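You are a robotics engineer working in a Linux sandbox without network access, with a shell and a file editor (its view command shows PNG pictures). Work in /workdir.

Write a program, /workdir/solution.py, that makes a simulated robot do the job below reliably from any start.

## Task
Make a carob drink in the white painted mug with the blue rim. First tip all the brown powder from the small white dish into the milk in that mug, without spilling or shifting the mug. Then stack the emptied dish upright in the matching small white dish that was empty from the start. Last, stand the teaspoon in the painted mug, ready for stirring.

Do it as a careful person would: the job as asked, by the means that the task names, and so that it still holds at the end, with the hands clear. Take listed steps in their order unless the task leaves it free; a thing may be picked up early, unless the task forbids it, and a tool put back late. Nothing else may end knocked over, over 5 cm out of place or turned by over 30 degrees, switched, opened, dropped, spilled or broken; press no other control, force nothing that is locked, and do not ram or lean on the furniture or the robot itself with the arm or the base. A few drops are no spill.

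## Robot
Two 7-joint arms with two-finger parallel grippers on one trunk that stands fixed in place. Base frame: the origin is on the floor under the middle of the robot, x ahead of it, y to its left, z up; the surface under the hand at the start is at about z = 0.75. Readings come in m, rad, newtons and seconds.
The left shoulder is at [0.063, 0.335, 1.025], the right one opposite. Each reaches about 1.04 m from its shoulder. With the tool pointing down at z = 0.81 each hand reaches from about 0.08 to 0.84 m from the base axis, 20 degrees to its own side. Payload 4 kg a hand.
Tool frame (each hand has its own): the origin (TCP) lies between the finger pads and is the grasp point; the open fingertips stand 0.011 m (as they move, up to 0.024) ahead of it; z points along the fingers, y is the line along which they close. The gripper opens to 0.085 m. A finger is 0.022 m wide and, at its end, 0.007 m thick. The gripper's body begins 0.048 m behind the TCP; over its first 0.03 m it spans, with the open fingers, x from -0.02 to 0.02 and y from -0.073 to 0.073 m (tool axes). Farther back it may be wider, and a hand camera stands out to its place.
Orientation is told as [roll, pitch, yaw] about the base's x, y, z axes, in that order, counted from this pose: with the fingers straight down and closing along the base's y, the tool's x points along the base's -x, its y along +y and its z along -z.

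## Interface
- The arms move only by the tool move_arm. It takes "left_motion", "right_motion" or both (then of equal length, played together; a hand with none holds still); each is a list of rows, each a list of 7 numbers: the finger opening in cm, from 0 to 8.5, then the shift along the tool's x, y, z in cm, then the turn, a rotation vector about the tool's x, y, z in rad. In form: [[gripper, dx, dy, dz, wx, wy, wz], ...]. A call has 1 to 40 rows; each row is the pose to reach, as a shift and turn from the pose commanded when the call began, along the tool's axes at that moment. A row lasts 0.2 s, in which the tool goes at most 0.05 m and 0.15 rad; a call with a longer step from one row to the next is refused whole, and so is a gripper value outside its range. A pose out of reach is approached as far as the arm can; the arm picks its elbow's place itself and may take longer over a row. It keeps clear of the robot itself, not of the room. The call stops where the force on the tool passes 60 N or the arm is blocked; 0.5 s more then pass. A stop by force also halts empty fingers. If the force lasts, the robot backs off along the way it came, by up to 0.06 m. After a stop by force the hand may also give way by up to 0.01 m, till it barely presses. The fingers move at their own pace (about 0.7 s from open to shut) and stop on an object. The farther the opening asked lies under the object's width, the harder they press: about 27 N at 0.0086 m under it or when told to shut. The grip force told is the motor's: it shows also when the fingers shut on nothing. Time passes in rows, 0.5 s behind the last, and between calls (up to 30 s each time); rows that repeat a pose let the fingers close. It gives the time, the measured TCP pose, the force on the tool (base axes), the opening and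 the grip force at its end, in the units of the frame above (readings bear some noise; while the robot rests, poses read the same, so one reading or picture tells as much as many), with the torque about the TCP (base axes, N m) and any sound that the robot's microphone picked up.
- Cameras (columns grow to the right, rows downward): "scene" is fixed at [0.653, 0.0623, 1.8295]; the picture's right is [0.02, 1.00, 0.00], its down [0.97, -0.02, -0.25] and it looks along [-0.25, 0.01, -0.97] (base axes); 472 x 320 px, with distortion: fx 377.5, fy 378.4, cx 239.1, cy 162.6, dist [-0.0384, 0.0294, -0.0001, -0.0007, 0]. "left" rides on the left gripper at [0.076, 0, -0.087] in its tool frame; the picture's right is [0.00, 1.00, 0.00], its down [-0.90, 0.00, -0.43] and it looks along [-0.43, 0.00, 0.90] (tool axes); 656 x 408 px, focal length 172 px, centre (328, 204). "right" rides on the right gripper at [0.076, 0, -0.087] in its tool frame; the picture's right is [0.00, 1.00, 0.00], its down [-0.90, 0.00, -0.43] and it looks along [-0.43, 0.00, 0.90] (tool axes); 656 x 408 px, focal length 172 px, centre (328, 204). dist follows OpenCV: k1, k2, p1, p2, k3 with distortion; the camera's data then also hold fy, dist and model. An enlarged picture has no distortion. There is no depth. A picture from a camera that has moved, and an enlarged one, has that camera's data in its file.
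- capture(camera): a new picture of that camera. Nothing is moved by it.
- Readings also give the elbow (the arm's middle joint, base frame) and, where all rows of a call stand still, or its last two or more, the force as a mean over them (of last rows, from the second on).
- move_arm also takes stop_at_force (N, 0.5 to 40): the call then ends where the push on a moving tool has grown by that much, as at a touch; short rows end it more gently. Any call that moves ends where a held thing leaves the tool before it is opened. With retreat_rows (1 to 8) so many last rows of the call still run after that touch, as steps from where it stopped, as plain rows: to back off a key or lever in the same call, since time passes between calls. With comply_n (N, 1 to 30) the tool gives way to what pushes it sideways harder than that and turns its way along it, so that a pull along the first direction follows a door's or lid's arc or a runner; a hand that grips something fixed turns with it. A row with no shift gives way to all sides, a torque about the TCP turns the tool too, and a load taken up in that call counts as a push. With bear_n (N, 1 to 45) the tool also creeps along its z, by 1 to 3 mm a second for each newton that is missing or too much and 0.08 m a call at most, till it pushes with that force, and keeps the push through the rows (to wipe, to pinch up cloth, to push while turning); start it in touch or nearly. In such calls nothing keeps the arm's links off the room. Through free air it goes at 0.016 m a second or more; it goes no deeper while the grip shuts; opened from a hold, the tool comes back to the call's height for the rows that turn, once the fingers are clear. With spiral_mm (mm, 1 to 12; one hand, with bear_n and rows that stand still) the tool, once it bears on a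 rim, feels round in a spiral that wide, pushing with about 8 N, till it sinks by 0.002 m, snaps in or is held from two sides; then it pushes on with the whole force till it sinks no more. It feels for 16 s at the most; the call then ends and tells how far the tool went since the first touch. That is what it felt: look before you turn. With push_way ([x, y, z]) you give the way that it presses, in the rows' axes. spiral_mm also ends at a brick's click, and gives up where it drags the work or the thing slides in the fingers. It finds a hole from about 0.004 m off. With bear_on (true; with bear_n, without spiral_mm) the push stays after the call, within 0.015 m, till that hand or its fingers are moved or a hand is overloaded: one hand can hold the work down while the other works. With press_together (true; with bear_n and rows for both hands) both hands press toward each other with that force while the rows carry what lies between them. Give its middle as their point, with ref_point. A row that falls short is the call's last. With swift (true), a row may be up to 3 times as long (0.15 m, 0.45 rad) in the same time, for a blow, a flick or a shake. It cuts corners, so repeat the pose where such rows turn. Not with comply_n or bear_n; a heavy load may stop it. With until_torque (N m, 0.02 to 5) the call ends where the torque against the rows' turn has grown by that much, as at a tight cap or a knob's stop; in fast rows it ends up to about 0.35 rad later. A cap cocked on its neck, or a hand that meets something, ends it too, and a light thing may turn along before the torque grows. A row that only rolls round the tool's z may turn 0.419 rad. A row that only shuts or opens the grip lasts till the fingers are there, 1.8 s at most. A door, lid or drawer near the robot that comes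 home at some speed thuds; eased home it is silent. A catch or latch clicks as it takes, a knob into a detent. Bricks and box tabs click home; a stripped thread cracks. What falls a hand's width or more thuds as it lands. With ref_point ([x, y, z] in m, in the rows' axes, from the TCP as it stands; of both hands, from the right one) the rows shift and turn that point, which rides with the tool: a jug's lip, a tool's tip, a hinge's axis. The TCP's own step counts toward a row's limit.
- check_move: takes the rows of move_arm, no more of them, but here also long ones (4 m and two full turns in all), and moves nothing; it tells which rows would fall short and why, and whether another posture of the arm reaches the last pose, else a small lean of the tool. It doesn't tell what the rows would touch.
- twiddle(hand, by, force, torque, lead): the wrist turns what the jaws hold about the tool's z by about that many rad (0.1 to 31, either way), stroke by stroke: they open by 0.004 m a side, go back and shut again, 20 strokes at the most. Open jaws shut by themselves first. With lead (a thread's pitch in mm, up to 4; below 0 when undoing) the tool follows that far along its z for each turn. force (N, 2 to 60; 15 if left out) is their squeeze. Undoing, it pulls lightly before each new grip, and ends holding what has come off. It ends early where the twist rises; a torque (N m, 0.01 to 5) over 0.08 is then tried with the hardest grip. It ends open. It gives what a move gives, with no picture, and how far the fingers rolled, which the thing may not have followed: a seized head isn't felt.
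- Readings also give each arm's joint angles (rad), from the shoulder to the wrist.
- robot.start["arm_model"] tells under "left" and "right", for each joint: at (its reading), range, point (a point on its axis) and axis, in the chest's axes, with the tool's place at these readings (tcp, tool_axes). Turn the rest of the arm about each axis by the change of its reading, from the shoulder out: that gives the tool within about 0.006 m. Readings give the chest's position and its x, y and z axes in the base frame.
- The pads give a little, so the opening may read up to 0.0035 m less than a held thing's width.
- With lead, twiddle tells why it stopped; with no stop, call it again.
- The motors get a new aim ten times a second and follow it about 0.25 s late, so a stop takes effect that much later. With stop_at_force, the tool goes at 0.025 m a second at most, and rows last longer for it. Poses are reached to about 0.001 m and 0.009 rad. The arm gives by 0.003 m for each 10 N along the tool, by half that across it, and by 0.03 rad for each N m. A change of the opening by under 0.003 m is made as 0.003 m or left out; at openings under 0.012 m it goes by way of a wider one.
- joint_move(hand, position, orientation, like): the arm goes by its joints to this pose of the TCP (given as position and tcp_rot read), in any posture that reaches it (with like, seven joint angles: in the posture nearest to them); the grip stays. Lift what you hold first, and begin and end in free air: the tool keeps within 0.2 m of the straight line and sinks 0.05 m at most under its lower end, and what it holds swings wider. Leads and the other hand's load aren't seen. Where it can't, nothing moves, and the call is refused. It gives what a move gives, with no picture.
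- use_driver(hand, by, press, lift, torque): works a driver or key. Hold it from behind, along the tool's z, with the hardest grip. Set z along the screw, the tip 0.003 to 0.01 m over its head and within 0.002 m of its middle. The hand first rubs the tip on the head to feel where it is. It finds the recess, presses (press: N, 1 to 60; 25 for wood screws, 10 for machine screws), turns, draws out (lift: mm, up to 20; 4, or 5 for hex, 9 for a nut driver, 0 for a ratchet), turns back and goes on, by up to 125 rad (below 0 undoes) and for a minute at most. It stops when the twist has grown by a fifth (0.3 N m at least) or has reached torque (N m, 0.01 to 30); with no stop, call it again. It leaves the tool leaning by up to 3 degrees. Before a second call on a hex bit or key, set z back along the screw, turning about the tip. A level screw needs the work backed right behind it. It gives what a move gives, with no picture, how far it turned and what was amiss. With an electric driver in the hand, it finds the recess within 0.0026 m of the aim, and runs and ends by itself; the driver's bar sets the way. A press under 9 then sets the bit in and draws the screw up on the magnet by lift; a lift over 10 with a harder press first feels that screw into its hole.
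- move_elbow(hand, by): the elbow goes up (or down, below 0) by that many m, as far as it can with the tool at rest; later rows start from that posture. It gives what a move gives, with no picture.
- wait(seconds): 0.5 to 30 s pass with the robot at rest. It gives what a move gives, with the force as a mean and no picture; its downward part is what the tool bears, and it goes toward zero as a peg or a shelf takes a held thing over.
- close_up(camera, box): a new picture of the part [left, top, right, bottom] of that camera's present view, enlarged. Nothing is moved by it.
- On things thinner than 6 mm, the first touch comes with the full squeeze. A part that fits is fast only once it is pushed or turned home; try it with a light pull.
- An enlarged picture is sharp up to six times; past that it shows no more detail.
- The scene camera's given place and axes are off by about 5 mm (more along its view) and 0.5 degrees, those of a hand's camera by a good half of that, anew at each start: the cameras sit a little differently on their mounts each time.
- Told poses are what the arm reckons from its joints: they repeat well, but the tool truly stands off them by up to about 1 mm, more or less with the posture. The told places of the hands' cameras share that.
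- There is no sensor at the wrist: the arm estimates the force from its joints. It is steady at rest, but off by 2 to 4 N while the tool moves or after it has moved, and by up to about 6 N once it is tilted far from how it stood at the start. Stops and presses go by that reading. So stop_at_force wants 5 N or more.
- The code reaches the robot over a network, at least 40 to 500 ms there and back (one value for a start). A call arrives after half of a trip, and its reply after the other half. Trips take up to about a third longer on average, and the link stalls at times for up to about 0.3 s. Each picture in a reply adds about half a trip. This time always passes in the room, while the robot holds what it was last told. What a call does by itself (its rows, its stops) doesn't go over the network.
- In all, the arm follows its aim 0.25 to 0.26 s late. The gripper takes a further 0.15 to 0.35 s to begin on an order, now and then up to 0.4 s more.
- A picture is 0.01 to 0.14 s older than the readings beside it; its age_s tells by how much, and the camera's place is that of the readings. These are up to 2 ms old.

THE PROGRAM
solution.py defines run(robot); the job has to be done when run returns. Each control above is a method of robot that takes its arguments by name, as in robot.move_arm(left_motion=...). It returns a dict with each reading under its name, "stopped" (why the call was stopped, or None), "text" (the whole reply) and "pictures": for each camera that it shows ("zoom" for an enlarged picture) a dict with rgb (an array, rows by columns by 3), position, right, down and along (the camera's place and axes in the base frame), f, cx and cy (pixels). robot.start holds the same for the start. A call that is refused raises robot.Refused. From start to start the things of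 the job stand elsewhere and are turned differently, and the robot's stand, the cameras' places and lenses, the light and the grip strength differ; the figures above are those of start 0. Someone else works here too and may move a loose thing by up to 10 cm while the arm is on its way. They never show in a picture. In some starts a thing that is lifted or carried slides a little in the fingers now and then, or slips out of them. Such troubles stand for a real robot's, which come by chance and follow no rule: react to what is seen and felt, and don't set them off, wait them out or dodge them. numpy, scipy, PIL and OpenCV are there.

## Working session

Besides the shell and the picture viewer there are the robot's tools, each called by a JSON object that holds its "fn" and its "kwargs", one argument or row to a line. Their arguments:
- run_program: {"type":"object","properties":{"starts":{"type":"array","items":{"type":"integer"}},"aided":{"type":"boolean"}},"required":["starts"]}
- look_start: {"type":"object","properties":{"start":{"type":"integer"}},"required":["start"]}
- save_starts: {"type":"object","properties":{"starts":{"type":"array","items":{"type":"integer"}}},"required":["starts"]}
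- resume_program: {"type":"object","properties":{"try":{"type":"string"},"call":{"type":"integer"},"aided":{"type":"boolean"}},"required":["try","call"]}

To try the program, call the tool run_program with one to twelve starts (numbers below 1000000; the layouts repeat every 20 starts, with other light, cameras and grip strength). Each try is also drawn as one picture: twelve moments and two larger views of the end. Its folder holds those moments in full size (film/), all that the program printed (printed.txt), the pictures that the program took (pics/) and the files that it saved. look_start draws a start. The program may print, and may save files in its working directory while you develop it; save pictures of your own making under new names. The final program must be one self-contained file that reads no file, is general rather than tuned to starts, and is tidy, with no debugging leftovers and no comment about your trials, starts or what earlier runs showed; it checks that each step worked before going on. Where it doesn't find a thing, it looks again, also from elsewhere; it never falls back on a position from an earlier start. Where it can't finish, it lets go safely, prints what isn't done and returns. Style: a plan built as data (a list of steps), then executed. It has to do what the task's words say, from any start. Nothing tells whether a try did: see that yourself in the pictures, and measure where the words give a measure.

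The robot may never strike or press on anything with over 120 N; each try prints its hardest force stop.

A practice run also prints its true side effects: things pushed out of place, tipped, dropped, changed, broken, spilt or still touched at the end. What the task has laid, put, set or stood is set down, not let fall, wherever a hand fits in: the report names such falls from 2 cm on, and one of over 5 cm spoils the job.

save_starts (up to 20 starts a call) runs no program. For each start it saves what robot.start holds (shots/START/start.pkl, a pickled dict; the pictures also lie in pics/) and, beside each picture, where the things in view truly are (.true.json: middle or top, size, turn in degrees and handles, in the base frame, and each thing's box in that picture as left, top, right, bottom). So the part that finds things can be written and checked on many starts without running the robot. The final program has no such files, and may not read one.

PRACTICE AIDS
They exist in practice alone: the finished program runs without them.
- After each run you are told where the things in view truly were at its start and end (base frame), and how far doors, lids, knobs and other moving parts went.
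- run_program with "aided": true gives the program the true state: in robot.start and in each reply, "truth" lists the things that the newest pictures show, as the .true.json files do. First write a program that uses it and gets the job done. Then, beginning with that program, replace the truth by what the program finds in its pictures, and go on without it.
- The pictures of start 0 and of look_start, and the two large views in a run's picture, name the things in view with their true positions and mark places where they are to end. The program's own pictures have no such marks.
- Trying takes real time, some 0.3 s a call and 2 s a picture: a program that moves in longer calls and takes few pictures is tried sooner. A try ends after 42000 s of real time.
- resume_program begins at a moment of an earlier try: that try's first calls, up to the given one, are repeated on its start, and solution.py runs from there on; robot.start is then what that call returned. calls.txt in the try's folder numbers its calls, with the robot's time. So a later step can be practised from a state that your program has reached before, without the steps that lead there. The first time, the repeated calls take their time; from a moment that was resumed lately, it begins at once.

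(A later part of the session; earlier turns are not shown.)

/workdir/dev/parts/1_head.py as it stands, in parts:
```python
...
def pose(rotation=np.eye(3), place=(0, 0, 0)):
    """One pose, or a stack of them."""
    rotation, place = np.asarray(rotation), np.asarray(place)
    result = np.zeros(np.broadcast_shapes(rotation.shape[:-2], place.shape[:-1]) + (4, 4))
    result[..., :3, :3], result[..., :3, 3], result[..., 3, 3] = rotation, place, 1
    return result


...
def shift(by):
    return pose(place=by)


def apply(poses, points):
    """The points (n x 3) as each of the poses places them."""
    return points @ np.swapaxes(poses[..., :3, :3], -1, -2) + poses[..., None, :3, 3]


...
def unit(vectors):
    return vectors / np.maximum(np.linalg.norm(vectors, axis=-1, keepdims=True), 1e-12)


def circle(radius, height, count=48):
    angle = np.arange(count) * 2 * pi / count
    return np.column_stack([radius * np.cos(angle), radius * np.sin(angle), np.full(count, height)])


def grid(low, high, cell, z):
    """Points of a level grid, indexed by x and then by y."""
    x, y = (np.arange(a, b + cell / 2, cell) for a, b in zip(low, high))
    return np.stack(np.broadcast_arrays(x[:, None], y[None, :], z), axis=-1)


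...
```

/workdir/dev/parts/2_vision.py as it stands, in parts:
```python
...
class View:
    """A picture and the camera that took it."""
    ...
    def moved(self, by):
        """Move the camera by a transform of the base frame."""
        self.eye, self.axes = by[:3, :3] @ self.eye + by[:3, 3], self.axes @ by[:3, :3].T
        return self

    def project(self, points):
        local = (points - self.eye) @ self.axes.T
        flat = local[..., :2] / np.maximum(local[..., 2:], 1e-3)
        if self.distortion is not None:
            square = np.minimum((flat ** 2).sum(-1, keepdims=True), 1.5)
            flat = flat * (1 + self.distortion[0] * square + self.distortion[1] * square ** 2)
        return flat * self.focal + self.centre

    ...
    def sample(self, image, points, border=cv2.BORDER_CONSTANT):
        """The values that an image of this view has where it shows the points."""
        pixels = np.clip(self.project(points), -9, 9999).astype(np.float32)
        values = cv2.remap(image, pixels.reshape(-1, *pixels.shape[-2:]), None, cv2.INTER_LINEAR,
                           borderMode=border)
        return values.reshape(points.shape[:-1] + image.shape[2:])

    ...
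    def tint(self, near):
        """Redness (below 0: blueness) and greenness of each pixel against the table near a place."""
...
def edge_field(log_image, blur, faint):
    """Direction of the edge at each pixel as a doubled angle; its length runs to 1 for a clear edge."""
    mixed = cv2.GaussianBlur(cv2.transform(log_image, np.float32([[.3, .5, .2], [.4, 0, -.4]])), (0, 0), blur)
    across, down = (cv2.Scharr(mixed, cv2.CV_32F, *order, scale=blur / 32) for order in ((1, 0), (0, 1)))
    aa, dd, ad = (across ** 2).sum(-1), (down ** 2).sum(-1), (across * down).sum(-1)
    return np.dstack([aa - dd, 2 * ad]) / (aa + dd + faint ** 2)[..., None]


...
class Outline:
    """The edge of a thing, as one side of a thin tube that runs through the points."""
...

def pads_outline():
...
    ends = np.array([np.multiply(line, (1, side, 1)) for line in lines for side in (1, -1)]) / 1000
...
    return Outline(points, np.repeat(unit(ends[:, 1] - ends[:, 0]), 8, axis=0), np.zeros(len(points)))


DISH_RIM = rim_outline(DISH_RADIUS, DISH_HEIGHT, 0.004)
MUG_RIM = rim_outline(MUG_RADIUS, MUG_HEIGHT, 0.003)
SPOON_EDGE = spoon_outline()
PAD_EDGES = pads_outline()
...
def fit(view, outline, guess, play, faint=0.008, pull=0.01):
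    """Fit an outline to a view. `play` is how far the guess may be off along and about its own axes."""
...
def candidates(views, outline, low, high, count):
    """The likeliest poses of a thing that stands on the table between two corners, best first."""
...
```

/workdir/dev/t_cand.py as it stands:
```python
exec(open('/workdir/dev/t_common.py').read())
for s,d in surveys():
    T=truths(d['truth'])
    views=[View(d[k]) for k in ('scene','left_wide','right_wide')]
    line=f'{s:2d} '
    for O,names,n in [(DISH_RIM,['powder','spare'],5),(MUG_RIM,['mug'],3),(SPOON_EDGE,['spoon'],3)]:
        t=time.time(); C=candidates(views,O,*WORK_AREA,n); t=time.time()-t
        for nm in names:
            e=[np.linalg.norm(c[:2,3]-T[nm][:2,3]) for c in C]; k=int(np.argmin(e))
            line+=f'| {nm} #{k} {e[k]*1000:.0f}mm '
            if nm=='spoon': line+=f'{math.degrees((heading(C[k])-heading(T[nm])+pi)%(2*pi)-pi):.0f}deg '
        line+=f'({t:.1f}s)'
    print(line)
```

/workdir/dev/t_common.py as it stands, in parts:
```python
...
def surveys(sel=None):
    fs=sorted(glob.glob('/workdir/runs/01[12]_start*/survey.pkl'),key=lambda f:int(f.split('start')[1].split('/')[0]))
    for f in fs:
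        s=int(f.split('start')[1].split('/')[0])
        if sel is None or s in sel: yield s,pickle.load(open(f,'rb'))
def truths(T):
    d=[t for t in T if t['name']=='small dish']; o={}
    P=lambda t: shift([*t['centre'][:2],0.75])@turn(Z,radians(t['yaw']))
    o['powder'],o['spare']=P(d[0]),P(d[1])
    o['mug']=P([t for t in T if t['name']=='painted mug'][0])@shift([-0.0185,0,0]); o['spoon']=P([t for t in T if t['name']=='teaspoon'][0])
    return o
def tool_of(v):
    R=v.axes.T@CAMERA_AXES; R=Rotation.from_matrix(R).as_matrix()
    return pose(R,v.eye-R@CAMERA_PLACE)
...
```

View /workdir/pics/m_hand.png

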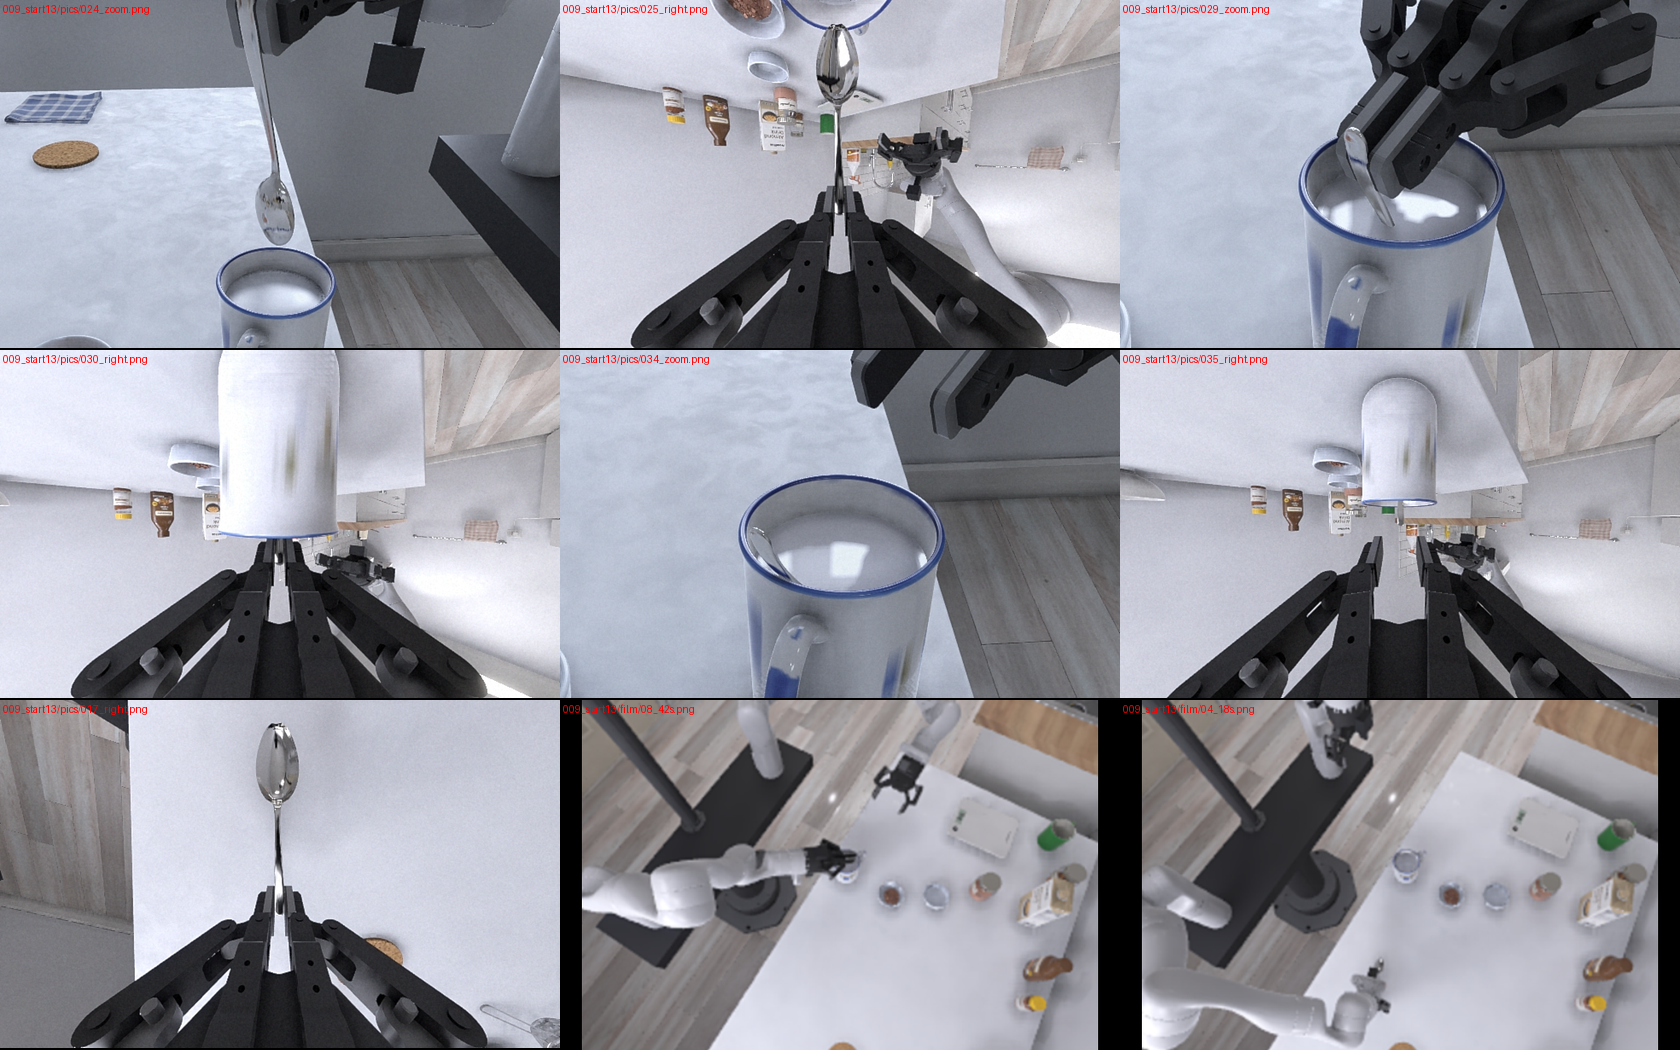

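```bash
cd /workdir; python3 - <<'E'
p='dev/parts/2_vision.py'; s=open(p).read()
a=s.index('def pads_outline'); b=s.index('DISH_RIM = ')
s=s[:a]+'''def pads_outline():
    """The edges of the open finger pads that the hand's camera sees, from that camera's place."""
    lines = [((9.8, 43.4, 10.1), (9.8, 47.9, 10.1)), ((10.9, 48.9, 7), (10.9, 48.9, -22)),
             ((5, 42.4, 12), (-5, 42.4, 12)), ((-10.9, 42.4, 6), (-10.9, 42.4, -19)),
             ((10.9, 44.9, -25.2), (10.9, 47.9, -25.2))]
    ends = np.array([np.multiply(line, (1, side, 1)) for line in lines for side in (1, -1)]) / 1000
    points = np.vstack([np.linspace(first, last, 8) for first, last in ends]) - CAMERA_PLACE
    return Outline(points, np.repeat(unit(ends[:, 1] - ends[:, 0]), 8, axis=0), np.zeros(len(points)))


'''+s[b:]
open(p,'w').write(s)
E
cat >> dev/t_common.py <<'E'
def mount_of(pic):
    v=View(pic); T=tool_of(v); C=T@shift(CAMERA_PLACE)
    f=fit(v,PAD_EDGES,C,[.0025,.0025,.003,.003,.003,.003],faint=0.03,pull=0.002)
    return np.linalg.inv(T)@f.pose@shift(-CAMERA_PLACE),f.score   # where the tool seems to be, in the told tool frame
def corrected(pic,M):
    v=View(pic); T=tool_of(v); return v.moved(T@np.linalg.inv(M)@np.linalg.inv(T))
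E
cat > dev/t_fit.py <<'E'
exec(open('/workdir/dev/t_common.py').read())
E={}
for s,d in surveys():
    T=truths(d['truth']); line=f'{s:2d} '
    for h in ['left','right']:
        M,sc=mount_of(d[h+'_fingers0']); M2,sc2=mount_of(d[h+'_fingers'])
        line+=f'\n   {h} cal {sc:.2f} {sc2:.2f} {(M[:3,3]*1000).round(1)} d={((M2[:3,3]-M[:3,3])*1000).round(1)}'
        for O,nm,play in [(DISH_RIM,'powder',[.005,.005,0,0,0,0]),(DISH_RIM,'spare',[.005,.005,0,0,0,0]),(MUG_RIM,'mug',[.005,.005,0,0,0,0]),(SPOON_EDGE,'spoon',[.005,.005,0,0,0,.05])]:
            for tag,v in [('raw',View(d[h+'_wide'])),('cal',corrected(d[h+'_wide'],M))]:
                f=fit(v,O,T[nm],play); e=(f.pose[:2,3]-T[nm][:2,3])*1000
                if f.seen>.8 and f.score>.3: E.setdefault((h,nm,tag),[]).append(e)
            line+=f' |{nm} {f.score:.2f}'
    print(line)
for k,e in E.items(): print(k,len(e),np.mean(e,0).round(1),np.std(e,0).round(1))
E
timeout 550 python3 dev/t_fit.py
```

```text
 0 
   left cal 0.97 0.91 [-2.   0.   1.8] d=[-0.2  0.2  0.4] |powder 0.78 |spare 0.82 |mug 0.89 |spoon 0.74
   right cal 0.92 0.93 [-1.8  0.1  5. ] d=[ 0. -0.  0.] |powder 0.81 |spare 0.65 |mug 0.94 |spoon 0.83
 1 
   left cal 0.95 0.95 [ 0.8 -0.5 -0.2] d=[-0.2  0.   0.5] |powder 0.83 |spare 0.77 |mug 0.86 |spoon 0.71
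   right cal 0.94 0.91 [-1.5  1.9 -0.2] d=[0.1 0.  0.1] |powder 0.55 |spare 0.69 |mug 0.90 |spoon 0.83
 2 
   left cal 0.93 0.94 [-3.4  1.4 -2.9] d=[0.1 0.  0.1] |powder 0.83 |spare 0.73 |mug 0.85 |spoon 0.81
   right cal 0.96 0.91 [-2.5 -2.   1. ] d=[ 0.2 -0.2 -0.4] |powder 0.71 |spare 0.75 |mug 0.91 |spoon 0.72
 3 
   left cal 0.98 0.94 [ 0.6 -1.6  3.5] d=[-0.   0.  -0.3] |powder 0.79 |spare 0.87 |mug 0.92 |spoon 0.63
   right cal 0.97 0.51 [ 2.8  1.3 -2.6] d=[-1.5 -1.1  1.6] |powder 0.76 |spare 0.73 |mug 0.96 |spoon 0.84
 4 
   left cal 0.98 0.91 [ 0.  -3.2 -0.3] d=[-0.2  0.1  0.2] |powder 0.85 |spare 0.78 |mug 0.93 |spoon 0.75
   right cal 0.97 0.92 [ 3.3 -1.6 -0.9] d=[-0.2  0.   0.6] |powder 0.65 |spare 0.64 |mug 0.86 |spoon 0.77
 5 
   left cal 0.98 0.98 [-3.7 -3.6  0.3] d=[-0.   0.1 -0.2] |powder 0.87 |spare 0.73 |mug 0.90 |spoon 0.80
   right cal 0.96 0.97 [0.4 1.8 2.9] d=[ 0.  -0.  -0.1] |powder 0.43 |spare 0.53 |mug 0.89 |spoon 0.80
 6 
   left cal 0.97 0.96 [-2.2  0.7 -0.1] d=[0.  0.1 0. ] |powder 0.85 |spare 0.79 |mug 0.90 |spoon 0.85
   right cal 0.95 0.52 [ 2.   0.4 -4.7] d=[-1.4 -0.9  1.3] |powder 0.73 |spare 0.71 |mug 0.94 |spoon 0.84
 7 
   left cal 0.98 0.88 [ 1.   2.3 -3. ] d=[-0.3 -0.   0.4] |powder 0.94 |spare 0.80 |mug 0.91 |spoon 0.73
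   right cal 0.96 0.88 [-3.8 -3.4  1.6] d=[-0.2 -0.   0. ] |powder 0.75 |spare 0.71 |mug 0.90 |spoon 0.85
 8 
   left cal 0.96 0.94 [ 1.2 -1.3  2.4] d=[ 0.2  0.1 -0.2] |powder 0.83 |spare 0.87 |mug 0.94 |spoon 0.56
   right cal 0.98 0.93 [-2.5  1.7  2.2] d=[-0.3 -0.   0.1] |powder 0.72 |spare 0.69 |mug 0.97 |spoon 0.77
 9 
   left cal 0.88 0.42 [ 3.7 -0.5 -6.4] d=[-3.5 -1.8  4.2] |powder 0.90 |spare 0.83 |mug 0.94 |spoon 0.74
   right cal 0.95 0.56 [ 1.7  1.5 -2.8] d=[-1.6 -1.2  1.8] |powder 0.73 |spare 0.63 |mug 0.90 |spoon 0.69
10 
   left cal 0.96 0.84 [0.1 2.6 0.3] d=[-0.1  0.2 -0.1] |powder 0.80 |spare 0.76 |mug 0.88 |spoon 0.35
   right cal 0.98 0.93 [1.8 0.7 1.5] d=[-0.  -0.   0.1] |powder 0.77 |spare 0.72 |mug 0.93 |spoon 0.78
11 
   left cal 0.98 0.97 [-1.2 -1.6  4.8] d=[ 0.1 -0.  -0.1] |powder 0.84 |spare 0.71 |mug 0.88 |spoon 0.78
   right cal 0.97 0.97 [-0.1 -2.2  5.2] d=[-0. -0.  0.] |powder 0.77 |spare 0.68 |mug 0.96 |spoon 0.79
12 
   left cal 0.97 0.93 [ 4.1 -2.9 -4.2] d=[ 0.1 -0.2 -0.3] |powder 0.82 |spare 0.85 |mug 0.84 |spoon 0.72
   right cal 0.97 0.95 [0.6 0.6 3.6] d=[-0.2 -0.1  0.3] |powder 0.69 |spare 0.67 |mug 0.96 |spoon 0.88
13 
   left cal 0.98 0.92 [ 0.8  1.1 -2.4] d=[-0.1  0.   0. ] |powder 0.85 |spare 0.84 |mug 0.92 |spoon 0.73
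   right cal 0.95 0.92 [ 2.8 -0.3  0.4] d=[ 0.  0. -0.] |powder 0.68 |spare 0.64 |mug 0.92 |spoon 0.77
14 
   left cal 0.96 0.92 [ 0.3 -1.6 -2.4] d=[-0.3  0.2  0.3] |powder 0.83 |spare 0.84 |mug 0.90 |spoon 0.76
   right cal 0.97 0.93 [ 0.7 -2.1 -3.1] d=[ 0.  -0.1 -0.3] |powder 0.77 |spare 0.70 |mug 0.95 |spoon 0.85
15 
   left cal 0.95 0.97 [-2.  -1.9  0.4] d=[-0.2 -0.1  0.2] |powder 0.87 |spare 0.74 |mug 0.93 |spoon 0.64
   right cal 0.97 0.92 [ 2.8 -0.3  1.3] d=[-0.1 -0.   0. ] |powder 0.71 |spare 0.61 |mug 0.92 |spoon 0.84
16 
   left cal 0.97 0.91 [-0.6  3.4 -0.3] d=[-0.2  0.1  0.2] |powder 0.83 |spare 0.85 |mug 0.78 |spoon 0.64
   right cal 0.95 0.90 [-2.6  0.   3. ] d=[ 0.1 -0.1 -0. ] |powder 0.30 |spare 0.67 |mug 0.96 |spoon 0.81
17 
   left cal 0.97 0.93 [3.3 1.9 2. ] d=[ 0.3  0.  -0.6] |powder 0.84 |spare 0.81 |mug 0.87 |spoon 0.79
   right cal 0.97 0.91 [ 0.3 -0.2 -0.9] d=[0. 0. 0.] |powder 0.60 |spare 0.72 |mug 0.87 |spoon 0.87
18 
   left cal 0.95 0.91 [-2.7  0.9 -1.9] d=[0.1 0.  0.1] |powder 0.83 |spare 0.79 |mug 0.93 |spoon 0.74
   right cal 0.97 0.92 [-0.8  2.4  1. ] d=[ 0.  -0.1 -0.1] |powder 0.81 |spare 0.60 |mug 0.83 |spoon 0.85
19 
   left cal 0.90 0.91 [ 2.4  5.2 -3.8] d=[ 0.3  0.  -0.4] |powder 0.89 |spare 0.79 |mug 0.90 |spoon 0.80
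   right cal 0.96 0.90 [ 0.8  1.  -0.8] d=[-0.3  0.   0.5] |powder 0.72 |spare 0.60 |mug 0.90 |spoon 0.85
('left', 'powder', 'raw') 20 [-2.   0.9] [3.6 3.7]
('left', 'powder', 'cal') 20 [-2.1  1. ] [1.6 1.9]
('left', 'spare', 'raw') 20 [-2.5  0.4] [4.3 3.8]
('left', 'spare', 'cal') 20 [-2.7  0.8] [2.3 1.8]
('left', 'mug', 'raw') 20 [-0.8  1.1] [3.5 5.6]
('left', 'mug', 'cal') 20 [-0.6  1.7] [1.7 2.5]
('left', 'spoon', 'raw') 19 [-0.9  1.2] [4.1 5.7]
('left', 'spoon', 'cal') 19 [-0.7  1.5] [2.2 3.7]
('right', 'powder', 'raw') 19 [-1.3 -2.4] [4.7 5.7]
('right', 'powder', 'cal') 20 [-2.6 -3.4] [3.5 3.8]
('right', 'spare', 'raw') 20 [-2.  -2.1] [5.1 8.8]
('right', 'spare', 'cal') 20 [-2.4 -2.3] [3.8 5.7]
('right', 'mug', 'raw') 20 [-0.9 -0.1] [3.5 5.2]
('right', 'mug', 'cal') 20 [-1.3 -0.2] [2.4 2.6]
('right', 'spoon', 'raw') 20 [-1.   0.2] [3.5 3. ]
('right', 'spoon', 'cal') 20 [-1.3  0. ] [2.5 2.1]
```

```bash
cd /workdir
cat > dev/t_col.py <<'E'
exec(open('/workdir/dev/t_common.py').read())
def brown(v,P):
    pts=apply(P,np.vstack([circle(r,0.012,int(r*2000)) for r in np.arange(0.002,0.024,0.003)]))
    return (v.sample(v.tint(P[:3,3]),pts)[:,0]>0.22).mean()
def blue(v,P):
    t=v.tint(P[:3,3]); pts=apply(P,np.stack([circle(r,MUG_HEIGHT-.001) for r in (.038,.039,.040)]))
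    return np.median(v.sample(t,pts)[...,0].min(0))
for s,d in surveys():
    T=truths(d['truth'])
    views=[View(d['scene'])]+[corrected(d[h+'_wide'],mount_of(d[h+'_fingers0'])[0]) for h in ('left','right')]
    line=f'{s:2d}'
    for O,names,n,cue in [(DISH_RIM,['powder','spare'],3,brown),(MUG_RIM,['mug'],2,blue),(SPOON_EDGE,['spoon'],2,None)]:
        line+='\n   '
        for c in candidates(views,O,*WORK_AREA,n):
            nm=[k for k in names if np.linalg.norm(c[:2,3]-T[k][:2,3])<.02]
            F=[fit(v,O,c,[.005,.005,0,0,0,.05*(O is SPOON_EDGE)]) for v in views]
            line+=f' |{nm[0] if nm else c[:2,3].round(2)} '+' '.join(f'{f.score*100:.0f}' for f in F)
            if cue: line+=' c '+' '.join(f'{cue(v,f.pose)*100:.0f}' for v,f in zip(views,F))
    print(line)
E
timeout 570 python3 dev/t_col.py
```

```text
 0
    |powder 83 78 80 c 88 74 79 |spare 73 82 65 c 0 0 0 |[0.49 0.02] 76 34 33 c 0 0 0
    |mug 78 88 95 c -7 -13 -20 |[ 0.56 -0.4 ] 13 13 94 c -0 0 16
    |spoon 77 74 83 |[0.65 0.41] 75 65 70
 1
    |spare 82 77 68 c 0 0 0 |powder 71 83 54 c 74 86 39 |[0.56 0.  ] 73 27 48 c 0 0 0
    |mug 79 86 90 c -7 -13 -27 |[ 0.5  -0.17] 2 96 12 c -0 18 0
    |spoon 51 71 83 |[0.58 0.46] 74 63 75
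 2
    |powder 60 82 70 c 60 84 46 |spare 76 73 76 c 0 0 0 |[0.57 0.08] 79 38 49 c 0 0 0
    |mug 79 87 90 c -5 -13 -14 |[ 0.63 -0.39] 12 11 96 c 0 -0 16
    |spoon 67 81 72 |[0.64 0.48] 53 73 65
 3
    |powder 83 79 75 c 82 86 52 |spare 82 87 72 c 0 0 0 |[ 0.47 -0.15] 39 40 78 c 0 0 0
    |mug 70 92 96 c -8 -17 -24 |[ 0.57 -0.39] 14 20 95 c -0 -0 14
    |spoon 76 64 84 |[0.72 0.41] 72 61 77
 4
    |powder 83 85 66 c 70 86 72 |spare 81 79 65 c 0 0 0 |[0.55 0.01] 3 77 -2 c 0 0 0
    |mug 78 93 86 c -5 -18 -17 |[ 0.66 -0.4 ] 12 21 95 c -0 0 14
    |spoon 75 75 77 |[0.7 0.5] 64 77 67
 5
    |powder 83 86 44 c 74 80 34 |spare 79 76 54 c 0 0 0 |[ 0.63 -0.32] 88 72 54 c 100 100 100
    |mug 84 90 88 c -6 -11 -21 |[ 0.58 -0.35] 15 30 95 c -0 -13 15
    |spoon 67 80 80 |[ 0.65 -0.59] 81 62 58
 6
    |powder 70 87 72 c 62 90 64 |spare 72 78 70 c 0 0 0 |[ 0.55 -0.09] 79 36 53 c 0 0 0
    |mug 80 90 92 c -6 -9 -15 |[ 0.62 -0.16] 5 96 3 c -0 18 0
    |spoon 74 85 84 |[0.78 0.47] 76 68 78
 7
    |powder 81 95 75 c 84 89 48 |spare 75 80 71 c 0 0 0 |[0.48 0.07] 75 35 43 c 0 0 0
    |mug 80 92 90 c -9 -20 -15 |[ 0.54 -0.39] 11 9 97 c 0 0 13
    |spoon 65 73 85 |[0.67 0.41] 0 61 82
 8
    |powder 83 82 60 c 86 94 66 |spare 67 89 69 c 0 0 0 |[ 0.48 -0.09] 69 13 47 c 0 0 0
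    |mug 75 94 96 c -8 -18 -35 |[ 0.62 -0.32] 16 12 93 c -0 -12 17
    |spoon 75 55 77 |[ 0.69 -0.5 ] 69 59 67
 9
    |powder 77 88 73 c 78 98 44 |spare 76 82 63 c 0 0 0 |[0.56 0.02] 77 24 42 c 0 0 0
    |mug 81 95 89 c -9 -24 -11 |[ 0.55 -0.35] 12 20 96 c -0 -0 14
    |[0.7  0.46] 74 64 78 |spoon 69 74 69
10
    |powder 85 80 77 c 83 86 92 |spare 82 78 72 c 0 0 0 |[ 0.77 -0.14] 77 25 26 c 0 0 0
    |mug 82 88 93 c -8 -12 -30 |[ 0.67 -0.32] 3 93 10 c 0 27 -0
    |spoon 79 34 78 |[0.69 0.35] 64 75 67
11
    |powder 78 83 79 c 87 82 94 |spare 65 71 68 c 0 0 0 |[ 0.59 -0.06] 82 16 42 c 0 0 0
    |mug 84 88 96 c -4 -7 -22 |[0.83 0.51] 54 67 59 c 2 2 8
    |spoon 63 78 79 |[0.65 0.36] 75 62 81
12
    |powder 69 82 69 c 62 76 92 |spare 85 84 68 c 0 0 0 |[ 0.5  -0.19] 75 1 54 c 0 0 0
    |mug 79 85 96 c -7 -15 -28 |[ 0.54 -0.39] 13 6 93 c 0 0 16
    |spoon 68 72 88 |[ 0.73 -0.55] 69 62 71
13
    |powder 70 84 68 c 80 96 74 |spare 71 82 64 c 0 0 0 |[0.51 0.12] 80 43 22 c 0 0 0
    |mug 82 92 93 c -6 -19 -17 |[ 0.7  -0.22] 2 95 3 c 0 19 -0
    |spoon 78 73 78 |[0.89 0.4 ] 77 61 73
14
    |powder 79 85 78 c 79 86 77 |spare 69 83 69 c 0 0 0 |[ 0.54 -0.02] 69 37 35 c 0 0 0
    |mug 69 89 94 c -8 -18 -24 |[ 0.65 -0.39] -11 5 94 c -0 0 16
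    |spoon 71 76 85 |[0.76 0.41] 80 63 73
15
    |powder 75 87 71 c 73 94 22 |spare 84 76 61 c 0 0 0 |[ 0.47 -0.05] 78 45 31 c 0 0 0
    |mug 80 93 91 c -7 -12 -11 |[ 0.62 -0.12] 6 96 21 c 0 16 0
    |spoon 54 64 84 |[0.78 0.53] 69 64 82
16
    |spare 77 87 66 c 0 0 0 |powder 81 83 31 c 88 87 0 |[ 0.56 -0.  ] 76 27 37 c 0 0 0
    |mug 81 79 95 c -14 -7 -32 |[ 0.54 -0.21] 2 96 3 c -0 20 -0
    |spoon 80 64 80 |[0.67 0.41] 73 62 79
17
    |spare 81 79 71 c 0 0 0 |powder 83 83 60 c 95 90 65 |[0.55 0.18] 84 50 24 c 0 0 0
    |mug 84 87 89 c -11 -17 -19 |[ 0.6  -0.43] 12 8 94 c -1 0 17
    |spoon 82 79 87 |[0.75 0.36] 80 64 78
18
    |powder 79 83 81 c 84 77 88 |spare 82 78 60 c 0 0 0 |[0.67 0.15] 73 37 26 c 0 0 0
    |mug 78 93 83 c -9 -16 -18 |[ 0.52 -0.17] 8 95 8 c -0 16 -0
    |spoon 67 74 85 |[ 0.69 -0.51] 67 58 68
19
    |powder 79 89 73 c 83 88 62 |spare 75 79 60 c 0 0 0 |[ 0.68 -0.04] 83 14 39 c 0 0 0
    |mug 86 90 91 c -7 -14 -14 |[ 0.52 -0.4 ] 15 7 93 c -0 0 15
    |spoon 58 80 86 |[ 0.74 -0.56] 68 56 72
```

```bash
cd /workdir; cat > dev/t_map.py <<'E'
exec(open('/workdir/dev/t_common.py').read())
def bare(view):
    """1 where the picture shows a wide, plain, colourless surface such as the table."""
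    plain = np.linalg.norm(edge_field(view.log, 1.2, 0.02), axis=-1) < 0.5
    tint = view.tint(np.array([0.65, 0, TABLE_Z]))
    plain = cv2.morphologyEx(plain.astype(np.uint8), cv2.MORPH_OPEN, cv2.getStructuringElement(cv2.MORPH_ELLIPSE, (7, 7)))
    _, labels, stats, _ = cv2.connectedComponentsWithStats(plain, connectivity=4)
    wide = (plain > 0) & (stats[labels, cv2.CC_STAT_AREA] > 0.015 * plain.size)
    return cv2.dilate(wide.astype(np.float32), np.ones((3, 3), np.uint8)) * view.clear
def hmap(views):
    cell=0.008
    free=[bare(v) for v in views]
    levels=[sum(v.sample(f,grid(*WORK_AREA,cell,TABLE_Z+z))>.5 for v,f in zip(views,free)) for z in np.arange(0,0.26,cell)]
    solid=np.logical_and.accumulate(np.array(levels)==0)
    _, labels, stats, _ = cv2.connectedComponentsWithStats(cv2.erode((levels[0]>=2).astype(np.uint8),np.ones((3,3))), connectivity=4)
    table=np.zeros(labels.shape,np.uint8)
    cv2.fillConvexPoly(table,cv2.convexHull(cv2.findNonZero((labels==1+stats[1:,4].argmax()).astype(np.uint8))),1)
    return solid.sum(0)*cell,table,free
tiles=[]
for s,d in surveys():
    views=[View(d[k]) for k in ('scene','left_wide','right_wide')]
    t=time.time(); H,table,free=hmap(views); t=time.time()-t
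    im=cv2.applyColorMap((np.clip(H/0.2,0,1)*255).astype(np.uint8),cv2.COLORMAP_TURBO)[...,::-1].copy(); im[H==0]=255; im[table==0]//=2
    im=cv2.resize(im,None,fx=2,fy=2,interpolation=cv2.INTER_NEAREST)
    for k,P in truths(d['truth']).items():
        u=((P[:2,3]-WORK_AREA[0])/0.004+.5).round().astype(int); cv2.circle(im,(int(u[1]),int(u[0])),10 if k!='spoon' else 2,(255,0,255),1)
    im=im[::-1,::-1].copy(); cv2.putText(im,str(s),(2,218),0,.6,(255,255,0),2); tiles.append(im)
Image.fromarray(np.vstack([np.hstack(tiles[i:i+5]) for i in range(0,20,5)])).save('pics/hmaps.png'); print(t)
E
python3 dev/t_map.py
```

```text
0.2151174545288086
```

View /workdir/pics/hmaps.png

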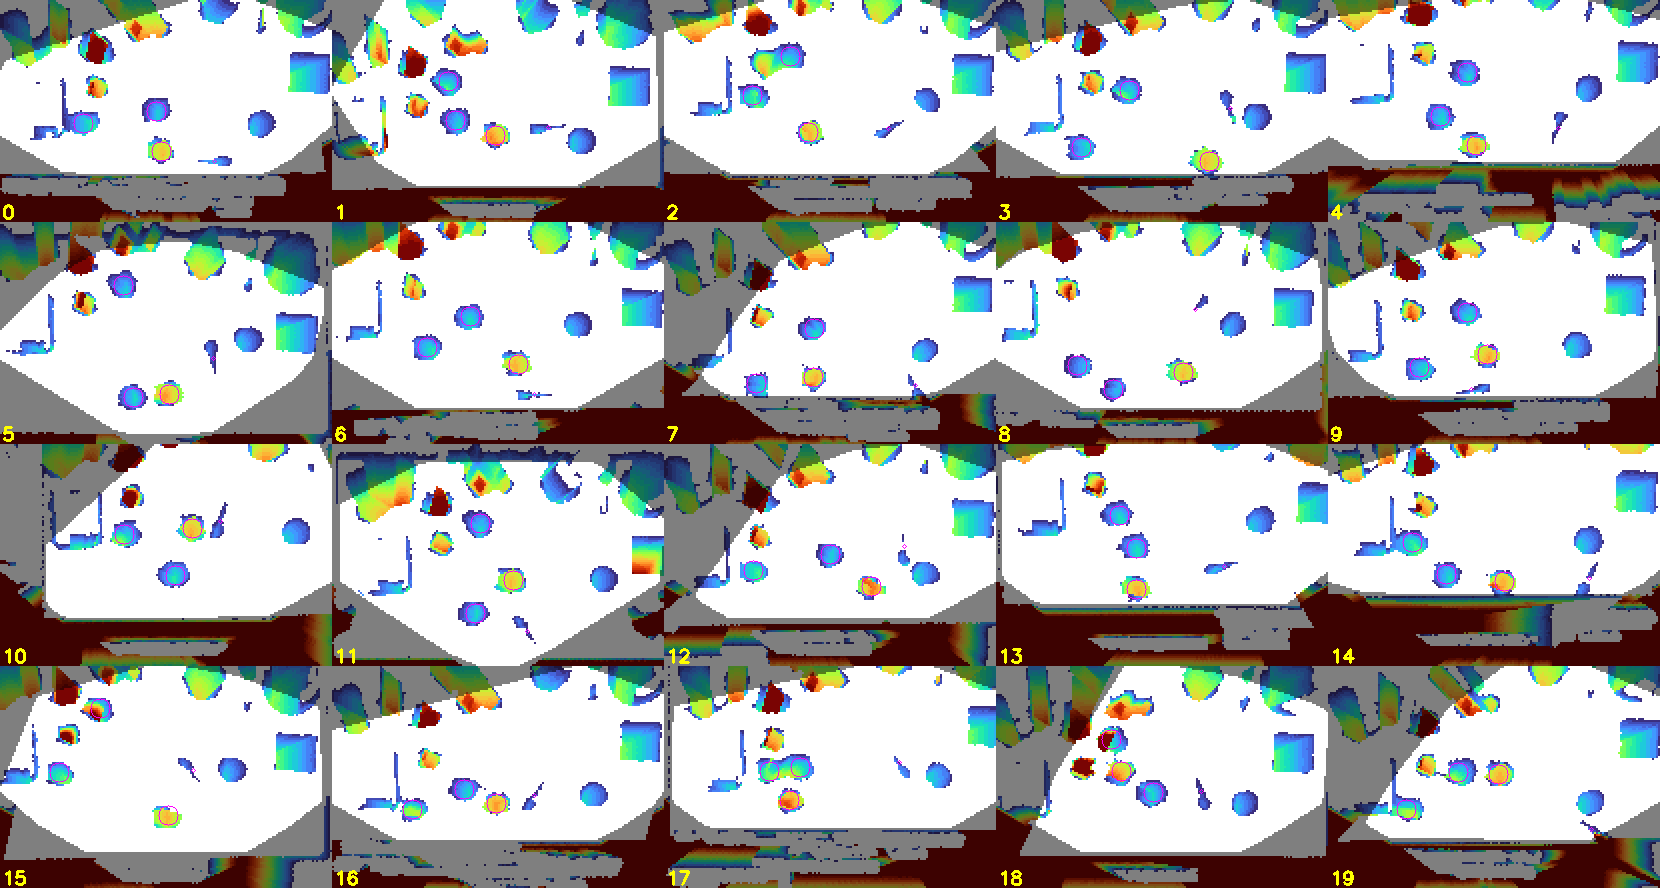

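```bash
cd /workdir
cat > /tmp/h.py <<'E'
exec(open('/workdir/dev/t_common.py').read())
import json
tiles=[]
for s,d in surveys():
    T=truths(d['truth'])['mug']
    for h in ['left','right']:
        v=View(d[h+'_wide']); r=unit(v.eye-T[:3,3]); 
        if abs(r@T[:3,1])>0.66 and np.linalg.norm(v.eye-T[:3,3])<0.68 and len(tiles)<4:
            P=fit(v,MUG_RIM,T,[.005,.005,0,0,0,0]).pose
            x,z=np.meshgrid(np.arange(0,.1,.00025),np.arange(.11,0,-.00025)); pts=apply(P,np.stack([x,0*x,z],-1).reshape(-1,3)).reshape(*x.shape,3)
            im=v.sample(d[h+'_wide']['rgb'],pts).copy(); im[::40]=(255,0,0); im[:,::40]=(255,0,0); tiles.append(im)
top=np.hstack(tiles)
def load(p):
    j=json.load(open(p+'.json')); j['rgb']=np.array(Image.open(p+'.png').convert('RGB')); return j
def hulls(w):
    tip=0.024-0.012*(w/0.085)**2; h=w/2
    sections=[(0.012,h-0.001,h+0.009,tip+0.001),(0.012,h-0.001,h+0.016,tip-0.036),(0.02,h+0.002,h+0.035,tip-0.046),(0.02,0.004,0.075,-0.062)]
    out=[]
    for side in (1,-1):
        rings=[[(sx*x,side*y,z) for sx in (1,-1) for y in (a,b)] for x,a,b,z in sections]
        out+=[np.array(a+b) for a,b in zip(rings,rings[1:])]
    out.append(np.array([(x,y,z) for x in (-.02,.022) for y,z in ((-.02,-.046),(.02,-.046),(-.075,-.062),(.075,-.062),(-.075,-.075),(.075,-.075))]))
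    return out
ims=[]
for p,w in [('runs/009_start13/pics/017_right',.0092),('runs/009_start13/pics/035_right',.03),('runs/012_start13/pics/007_left',.085)]:
    j=load(p); print([k for k in j]); 
    if 'position' not in j: j.update(j['camera'])
    v=View(j); T=tool_of(v); im=j['rgb'].copy()
    for H in hulls(w): cv2.polylines(im,[cv2.convexHull(v.project(apply(T,H)).round().astype(np.int32))],True,(255,0,0))
    ims.append(cv2.resize(im,(533,332)))
bot=np.hstack(ims); bot=np.pad(bot,((0,0),(0,top.shape[1]-bot.shape[1]),(0,0)))
Image.fromarray(np.vstack([top,bot])).save('pics/handle_mask.png')
E
python3 /tmp/h.py
```

```text
['position', 'right', 'down', 'along', 'f', 'cx', 'cy', 'age_s', 'rgb']
['position', 'right', 'down', 'along', 'f', 'cx', 'cy', 'age_s', 'rgb']
['position', 'right', 'down', 'along', 'f', 'cx', 'cy', 'age_s', 'rgb']Traceback (most recent call last):
  File "/tmp/h.py", line 31, in <module>
    bot=np.hstack(ims); bot=np.pad(bot,((0,0),(0,top.shape[1]-bot.shape[1]),(0,0)))
                            ~~~~~~^^^^^^^^^^^^^^^^^^^^^^^^^^^^^^^^^^^^^^^^^^^^^^^^^
    pad_width = _as_pairs(pad_width, array.ndim, as_index=True)
    raise ValueError("index can't contain negative values")
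ValueError: index can't contain negative values
```

View /workdir/pics/handle_mask.png

```text
The path /workdir/pics/handle_mask.png does not exist. Please provide a valid path.
```

```bash
cd /workdir; sed -i 's/>0.66 and/>0.55 and/; s/<0.68 and/<0.72 and/' /tmp/h.py; python3 /tmp/h.py >/dev/null
```

```text
(no output)
```

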